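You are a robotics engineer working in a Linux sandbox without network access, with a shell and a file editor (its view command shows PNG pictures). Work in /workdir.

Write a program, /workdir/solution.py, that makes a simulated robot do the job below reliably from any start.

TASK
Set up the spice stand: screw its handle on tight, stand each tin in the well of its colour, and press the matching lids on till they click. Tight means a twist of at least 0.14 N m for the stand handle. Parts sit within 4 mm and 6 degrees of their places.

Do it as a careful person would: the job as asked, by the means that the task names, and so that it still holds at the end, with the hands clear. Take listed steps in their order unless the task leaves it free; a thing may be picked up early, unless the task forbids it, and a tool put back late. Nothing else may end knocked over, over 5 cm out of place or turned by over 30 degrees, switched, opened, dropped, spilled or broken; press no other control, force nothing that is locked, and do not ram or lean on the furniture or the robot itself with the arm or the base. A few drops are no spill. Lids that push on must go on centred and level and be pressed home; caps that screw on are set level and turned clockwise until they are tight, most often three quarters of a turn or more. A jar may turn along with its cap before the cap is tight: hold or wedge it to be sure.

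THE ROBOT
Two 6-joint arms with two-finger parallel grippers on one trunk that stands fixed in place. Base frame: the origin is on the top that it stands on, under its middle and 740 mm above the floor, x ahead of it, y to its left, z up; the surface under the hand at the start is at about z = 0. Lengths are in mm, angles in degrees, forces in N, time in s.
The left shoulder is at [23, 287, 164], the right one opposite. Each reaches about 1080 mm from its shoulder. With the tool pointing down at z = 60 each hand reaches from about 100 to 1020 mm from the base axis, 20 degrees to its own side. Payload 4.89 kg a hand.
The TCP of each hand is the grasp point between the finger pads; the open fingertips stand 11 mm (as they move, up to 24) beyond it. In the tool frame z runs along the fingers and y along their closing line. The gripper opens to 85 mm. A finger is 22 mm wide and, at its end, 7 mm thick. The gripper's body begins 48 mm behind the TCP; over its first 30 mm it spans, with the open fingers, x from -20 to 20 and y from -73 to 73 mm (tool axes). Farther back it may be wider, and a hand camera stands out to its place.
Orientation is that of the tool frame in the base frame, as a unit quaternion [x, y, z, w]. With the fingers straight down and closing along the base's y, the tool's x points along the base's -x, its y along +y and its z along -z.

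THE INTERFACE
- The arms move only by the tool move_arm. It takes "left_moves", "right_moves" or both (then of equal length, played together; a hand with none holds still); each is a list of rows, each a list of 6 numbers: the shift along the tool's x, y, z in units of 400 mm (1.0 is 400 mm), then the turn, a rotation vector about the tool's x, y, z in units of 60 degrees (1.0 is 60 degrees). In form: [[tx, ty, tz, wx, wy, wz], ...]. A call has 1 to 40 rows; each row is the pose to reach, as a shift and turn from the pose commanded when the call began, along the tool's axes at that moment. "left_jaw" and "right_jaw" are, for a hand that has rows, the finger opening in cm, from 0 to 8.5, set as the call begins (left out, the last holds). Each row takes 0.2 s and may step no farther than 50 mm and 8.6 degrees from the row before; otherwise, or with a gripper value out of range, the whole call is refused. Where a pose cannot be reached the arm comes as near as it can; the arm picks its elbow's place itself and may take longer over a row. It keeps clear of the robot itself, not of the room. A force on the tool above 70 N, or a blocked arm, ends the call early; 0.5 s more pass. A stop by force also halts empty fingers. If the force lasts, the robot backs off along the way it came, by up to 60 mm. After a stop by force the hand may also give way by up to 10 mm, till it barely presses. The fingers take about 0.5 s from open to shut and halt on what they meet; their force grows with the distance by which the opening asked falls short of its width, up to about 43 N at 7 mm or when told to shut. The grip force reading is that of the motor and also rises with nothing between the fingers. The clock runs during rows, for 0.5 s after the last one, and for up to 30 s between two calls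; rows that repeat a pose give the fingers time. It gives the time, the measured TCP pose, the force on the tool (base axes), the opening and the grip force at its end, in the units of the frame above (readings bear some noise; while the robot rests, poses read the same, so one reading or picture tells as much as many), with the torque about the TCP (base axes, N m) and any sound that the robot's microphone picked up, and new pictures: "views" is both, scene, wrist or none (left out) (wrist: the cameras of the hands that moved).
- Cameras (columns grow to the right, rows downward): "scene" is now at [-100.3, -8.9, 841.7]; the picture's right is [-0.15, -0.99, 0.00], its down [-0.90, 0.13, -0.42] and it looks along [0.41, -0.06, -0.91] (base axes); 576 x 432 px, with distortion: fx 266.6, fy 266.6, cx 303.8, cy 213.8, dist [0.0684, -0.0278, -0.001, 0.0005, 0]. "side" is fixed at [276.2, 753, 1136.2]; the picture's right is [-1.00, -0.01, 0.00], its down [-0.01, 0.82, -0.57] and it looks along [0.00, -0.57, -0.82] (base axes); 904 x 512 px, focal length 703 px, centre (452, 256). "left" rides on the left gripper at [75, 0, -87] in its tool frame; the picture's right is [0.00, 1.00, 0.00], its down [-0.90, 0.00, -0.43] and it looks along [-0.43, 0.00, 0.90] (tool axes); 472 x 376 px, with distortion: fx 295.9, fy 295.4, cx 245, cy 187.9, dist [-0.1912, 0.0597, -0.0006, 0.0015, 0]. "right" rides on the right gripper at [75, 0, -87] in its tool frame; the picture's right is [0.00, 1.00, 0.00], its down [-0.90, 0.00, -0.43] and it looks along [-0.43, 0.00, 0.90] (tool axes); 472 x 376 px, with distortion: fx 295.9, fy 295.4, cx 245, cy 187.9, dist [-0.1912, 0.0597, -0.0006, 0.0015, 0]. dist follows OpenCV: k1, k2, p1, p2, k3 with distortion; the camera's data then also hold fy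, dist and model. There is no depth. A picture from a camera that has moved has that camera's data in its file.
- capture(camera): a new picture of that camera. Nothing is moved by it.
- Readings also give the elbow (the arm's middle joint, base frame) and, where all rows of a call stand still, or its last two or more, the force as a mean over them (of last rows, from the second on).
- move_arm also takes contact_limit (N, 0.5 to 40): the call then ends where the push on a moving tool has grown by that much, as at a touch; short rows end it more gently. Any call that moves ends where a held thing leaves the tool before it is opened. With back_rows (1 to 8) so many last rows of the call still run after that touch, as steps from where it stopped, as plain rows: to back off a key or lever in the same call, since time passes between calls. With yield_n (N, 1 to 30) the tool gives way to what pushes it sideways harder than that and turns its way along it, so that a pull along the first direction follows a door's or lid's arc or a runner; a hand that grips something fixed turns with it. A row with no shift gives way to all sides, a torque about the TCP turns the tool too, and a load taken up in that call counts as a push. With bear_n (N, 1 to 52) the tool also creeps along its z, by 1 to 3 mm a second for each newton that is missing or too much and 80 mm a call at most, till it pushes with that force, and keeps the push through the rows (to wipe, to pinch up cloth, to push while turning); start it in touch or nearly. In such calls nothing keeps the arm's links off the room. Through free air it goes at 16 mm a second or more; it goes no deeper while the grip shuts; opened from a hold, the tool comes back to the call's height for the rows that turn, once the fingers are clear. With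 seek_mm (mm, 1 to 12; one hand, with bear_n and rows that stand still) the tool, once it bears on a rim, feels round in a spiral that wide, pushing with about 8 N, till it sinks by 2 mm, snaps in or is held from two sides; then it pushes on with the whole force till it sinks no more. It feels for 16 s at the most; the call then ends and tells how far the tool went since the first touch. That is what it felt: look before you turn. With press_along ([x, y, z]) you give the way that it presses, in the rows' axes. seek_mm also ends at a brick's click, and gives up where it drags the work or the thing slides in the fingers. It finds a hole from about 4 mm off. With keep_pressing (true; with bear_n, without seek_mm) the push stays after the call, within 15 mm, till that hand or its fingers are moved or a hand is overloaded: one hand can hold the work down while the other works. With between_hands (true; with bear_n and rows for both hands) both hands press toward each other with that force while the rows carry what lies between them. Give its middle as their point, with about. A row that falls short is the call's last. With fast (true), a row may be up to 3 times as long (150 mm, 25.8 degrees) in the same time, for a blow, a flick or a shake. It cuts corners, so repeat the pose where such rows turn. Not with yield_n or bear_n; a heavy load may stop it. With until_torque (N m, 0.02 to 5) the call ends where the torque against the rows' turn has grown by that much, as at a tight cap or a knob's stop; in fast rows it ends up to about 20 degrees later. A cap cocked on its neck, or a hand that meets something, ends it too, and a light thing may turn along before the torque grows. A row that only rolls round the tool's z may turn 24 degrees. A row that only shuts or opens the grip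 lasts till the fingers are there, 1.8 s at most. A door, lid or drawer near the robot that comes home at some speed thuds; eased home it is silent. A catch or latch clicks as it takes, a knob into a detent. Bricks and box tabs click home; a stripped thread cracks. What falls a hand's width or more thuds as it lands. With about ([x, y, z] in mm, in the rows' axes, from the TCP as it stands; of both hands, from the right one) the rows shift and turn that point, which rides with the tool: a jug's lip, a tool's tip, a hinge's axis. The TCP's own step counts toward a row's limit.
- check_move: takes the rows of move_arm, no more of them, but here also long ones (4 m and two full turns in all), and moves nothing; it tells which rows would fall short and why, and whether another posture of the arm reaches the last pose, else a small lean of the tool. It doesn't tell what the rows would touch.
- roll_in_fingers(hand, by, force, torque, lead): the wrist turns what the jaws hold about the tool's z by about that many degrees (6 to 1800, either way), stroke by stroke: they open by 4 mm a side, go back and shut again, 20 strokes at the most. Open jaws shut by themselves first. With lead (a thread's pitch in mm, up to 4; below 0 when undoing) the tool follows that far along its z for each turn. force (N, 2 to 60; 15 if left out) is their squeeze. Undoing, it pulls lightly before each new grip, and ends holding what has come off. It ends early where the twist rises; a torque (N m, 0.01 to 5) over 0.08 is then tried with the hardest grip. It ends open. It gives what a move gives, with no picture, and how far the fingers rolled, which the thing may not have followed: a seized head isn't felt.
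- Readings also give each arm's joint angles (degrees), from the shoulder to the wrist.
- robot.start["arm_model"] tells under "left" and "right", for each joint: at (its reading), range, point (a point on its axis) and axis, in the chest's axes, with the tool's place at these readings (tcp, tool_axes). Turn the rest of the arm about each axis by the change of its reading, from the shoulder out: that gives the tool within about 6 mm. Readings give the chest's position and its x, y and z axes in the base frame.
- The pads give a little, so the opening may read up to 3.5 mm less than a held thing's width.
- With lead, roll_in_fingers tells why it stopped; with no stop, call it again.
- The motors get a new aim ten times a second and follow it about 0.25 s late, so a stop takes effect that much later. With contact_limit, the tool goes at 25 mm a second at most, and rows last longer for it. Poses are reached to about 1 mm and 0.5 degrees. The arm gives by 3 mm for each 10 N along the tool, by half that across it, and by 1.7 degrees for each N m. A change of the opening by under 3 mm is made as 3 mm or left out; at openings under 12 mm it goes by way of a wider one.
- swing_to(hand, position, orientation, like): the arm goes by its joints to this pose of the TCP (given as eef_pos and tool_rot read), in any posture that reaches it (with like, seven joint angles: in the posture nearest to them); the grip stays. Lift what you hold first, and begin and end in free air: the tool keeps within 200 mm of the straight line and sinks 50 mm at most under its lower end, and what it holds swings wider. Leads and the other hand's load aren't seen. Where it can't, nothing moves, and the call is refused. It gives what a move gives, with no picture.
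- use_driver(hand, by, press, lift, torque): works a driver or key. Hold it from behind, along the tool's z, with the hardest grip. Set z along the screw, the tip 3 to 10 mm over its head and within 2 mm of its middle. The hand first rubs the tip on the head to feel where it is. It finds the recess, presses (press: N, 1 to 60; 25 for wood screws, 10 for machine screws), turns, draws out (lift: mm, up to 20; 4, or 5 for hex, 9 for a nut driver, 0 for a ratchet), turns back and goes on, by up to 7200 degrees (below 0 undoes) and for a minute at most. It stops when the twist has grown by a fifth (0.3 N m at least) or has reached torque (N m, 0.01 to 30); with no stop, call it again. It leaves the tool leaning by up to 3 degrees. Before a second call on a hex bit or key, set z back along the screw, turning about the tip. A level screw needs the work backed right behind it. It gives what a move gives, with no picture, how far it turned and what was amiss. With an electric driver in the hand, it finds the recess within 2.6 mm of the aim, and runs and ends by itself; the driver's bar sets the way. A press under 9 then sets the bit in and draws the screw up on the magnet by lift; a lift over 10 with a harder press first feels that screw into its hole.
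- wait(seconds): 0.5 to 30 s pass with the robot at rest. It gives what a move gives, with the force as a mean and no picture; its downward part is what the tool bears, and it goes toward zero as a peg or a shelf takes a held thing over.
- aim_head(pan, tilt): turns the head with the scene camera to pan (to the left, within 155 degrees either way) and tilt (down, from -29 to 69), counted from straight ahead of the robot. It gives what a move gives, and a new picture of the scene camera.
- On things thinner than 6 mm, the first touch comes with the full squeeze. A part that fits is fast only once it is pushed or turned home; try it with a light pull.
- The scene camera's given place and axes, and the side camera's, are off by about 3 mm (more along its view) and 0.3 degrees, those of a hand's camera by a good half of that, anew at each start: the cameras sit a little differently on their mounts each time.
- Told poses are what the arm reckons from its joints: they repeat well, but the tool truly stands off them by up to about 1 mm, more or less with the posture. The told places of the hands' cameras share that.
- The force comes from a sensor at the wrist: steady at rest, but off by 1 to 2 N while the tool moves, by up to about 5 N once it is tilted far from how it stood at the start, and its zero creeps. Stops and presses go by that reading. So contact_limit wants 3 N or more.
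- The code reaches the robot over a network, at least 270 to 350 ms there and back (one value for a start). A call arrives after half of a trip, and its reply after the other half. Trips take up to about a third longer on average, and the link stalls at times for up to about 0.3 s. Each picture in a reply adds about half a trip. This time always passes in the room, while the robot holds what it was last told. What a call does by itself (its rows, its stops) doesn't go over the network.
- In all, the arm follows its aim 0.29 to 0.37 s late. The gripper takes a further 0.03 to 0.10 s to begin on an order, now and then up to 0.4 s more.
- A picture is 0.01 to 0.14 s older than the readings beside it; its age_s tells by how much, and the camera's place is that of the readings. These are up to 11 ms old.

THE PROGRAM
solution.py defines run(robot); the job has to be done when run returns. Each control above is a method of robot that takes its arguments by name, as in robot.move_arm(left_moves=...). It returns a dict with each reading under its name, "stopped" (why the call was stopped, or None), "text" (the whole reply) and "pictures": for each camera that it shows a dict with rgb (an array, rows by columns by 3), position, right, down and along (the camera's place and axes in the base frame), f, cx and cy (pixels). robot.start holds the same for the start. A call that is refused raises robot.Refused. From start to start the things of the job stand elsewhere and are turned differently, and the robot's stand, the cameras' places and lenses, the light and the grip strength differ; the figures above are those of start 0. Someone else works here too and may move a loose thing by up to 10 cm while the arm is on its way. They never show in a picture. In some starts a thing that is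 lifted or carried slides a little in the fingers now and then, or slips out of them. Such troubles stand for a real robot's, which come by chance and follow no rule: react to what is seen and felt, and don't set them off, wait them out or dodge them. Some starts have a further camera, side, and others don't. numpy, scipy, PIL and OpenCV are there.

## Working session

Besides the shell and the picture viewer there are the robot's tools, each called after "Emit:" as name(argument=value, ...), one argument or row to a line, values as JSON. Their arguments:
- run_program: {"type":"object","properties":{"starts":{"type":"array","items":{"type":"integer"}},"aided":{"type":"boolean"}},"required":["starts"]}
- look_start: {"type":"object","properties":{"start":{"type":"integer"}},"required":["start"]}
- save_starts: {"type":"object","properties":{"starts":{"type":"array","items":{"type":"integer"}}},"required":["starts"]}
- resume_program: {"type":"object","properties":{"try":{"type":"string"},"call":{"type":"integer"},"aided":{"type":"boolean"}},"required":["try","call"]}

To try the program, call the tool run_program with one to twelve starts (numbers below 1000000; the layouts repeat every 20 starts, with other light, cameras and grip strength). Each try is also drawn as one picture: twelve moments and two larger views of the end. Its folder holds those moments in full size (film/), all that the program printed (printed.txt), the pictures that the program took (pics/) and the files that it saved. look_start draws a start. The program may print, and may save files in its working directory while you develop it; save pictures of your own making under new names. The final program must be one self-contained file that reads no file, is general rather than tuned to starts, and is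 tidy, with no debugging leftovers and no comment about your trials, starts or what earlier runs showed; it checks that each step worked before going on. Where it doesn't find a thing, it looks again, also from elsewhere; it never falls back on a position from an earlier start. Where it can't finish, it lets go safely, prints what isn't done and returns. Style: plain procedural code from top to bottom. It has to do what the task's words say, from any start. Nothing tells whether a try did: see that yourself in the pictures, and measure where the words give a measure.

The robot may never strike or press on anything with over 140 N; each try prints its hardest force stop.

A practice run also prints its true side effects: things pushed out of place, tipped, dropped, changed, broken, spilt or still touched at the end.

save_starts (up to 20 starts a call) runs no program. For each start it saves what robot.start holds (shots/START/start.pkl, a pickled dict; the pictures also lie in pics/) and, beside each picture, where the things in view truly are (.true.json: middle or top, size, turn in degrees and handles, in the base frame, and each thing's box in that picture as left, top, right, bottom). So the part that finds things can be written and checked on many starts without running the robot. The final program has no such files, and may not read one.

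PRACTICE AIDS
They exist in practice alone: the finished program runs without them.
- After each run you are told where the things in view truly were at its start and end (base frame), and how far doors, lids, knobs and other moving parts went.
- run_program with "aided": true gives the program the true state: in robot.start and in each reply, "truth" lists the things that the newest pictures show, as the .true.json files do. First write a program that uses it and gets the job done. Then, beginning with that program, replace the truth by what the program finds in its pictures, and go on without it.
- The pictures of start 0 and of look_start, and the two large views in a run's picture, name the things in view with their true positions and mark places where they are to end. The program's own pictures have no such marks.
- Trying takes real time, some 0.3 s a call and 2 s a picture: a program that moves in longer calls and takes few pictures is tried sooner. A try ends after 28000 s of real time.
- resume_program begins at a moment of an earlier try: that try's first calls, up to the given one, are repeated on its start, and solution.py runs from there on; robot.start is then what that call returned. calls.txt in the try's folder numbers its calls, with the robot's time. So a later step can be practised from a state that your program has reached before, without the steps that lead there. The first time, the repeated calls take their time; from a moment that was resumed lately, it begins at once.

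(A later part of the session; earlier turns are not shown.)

View /workdir/v/s144.png

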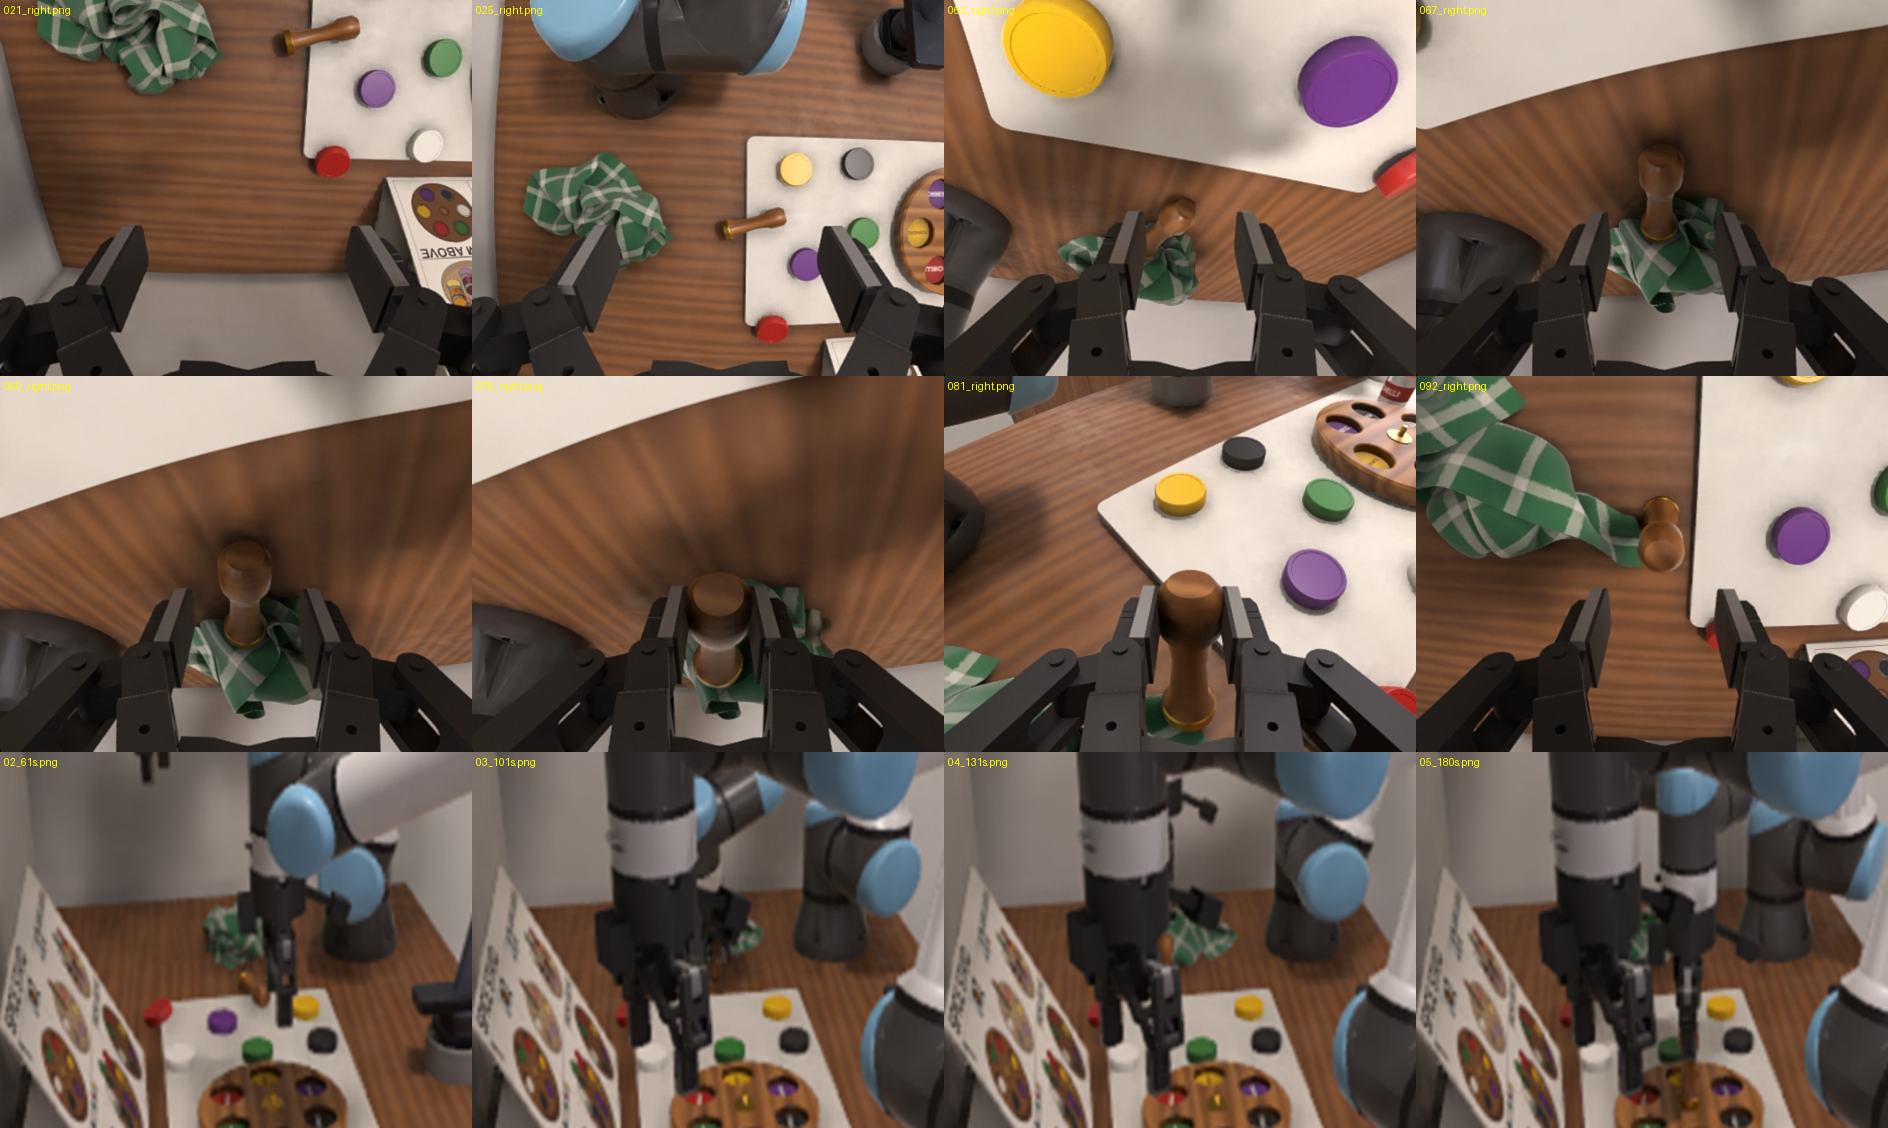

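```bash
cd /workdir && for r in runs/039_* runs/040_*; do cmp -s solution.py $r/solution.py || echo "differs: $r"; done; ls -d runs/039_* runs/040_* | wc -l; grep -c "slipped" runs/039_*/printed.txt runs/040_*/printed.txt | grep -v ":0"; grep -L "All done" runs/039_*/printed.txt runs/040_*/printed.txt; grep -n "open(\|truth\|pickle\|^import\|^from\|print(" solution.py
```

```text
24
runs/039_start132/printed.txt:2
runs/039_start136/printed.txt:2
runs/039_start138/printed.txt:1
runs/039_start140/printed.txt:2
runs/040_start148/printed.txt:3
6:import cv2
7:import numpy as np
8:from scipy.optimize import linear_sum_assignment
9:from scipy.spatial.transform import Rotation
1469:        print('The %s has slipped out of the fingers.' % job['held'])
1844:            print('The %s is not in place yet.' % name)
1858:    print('Not done: ' + ', '.join(undone) if undone else 'All done.')
```

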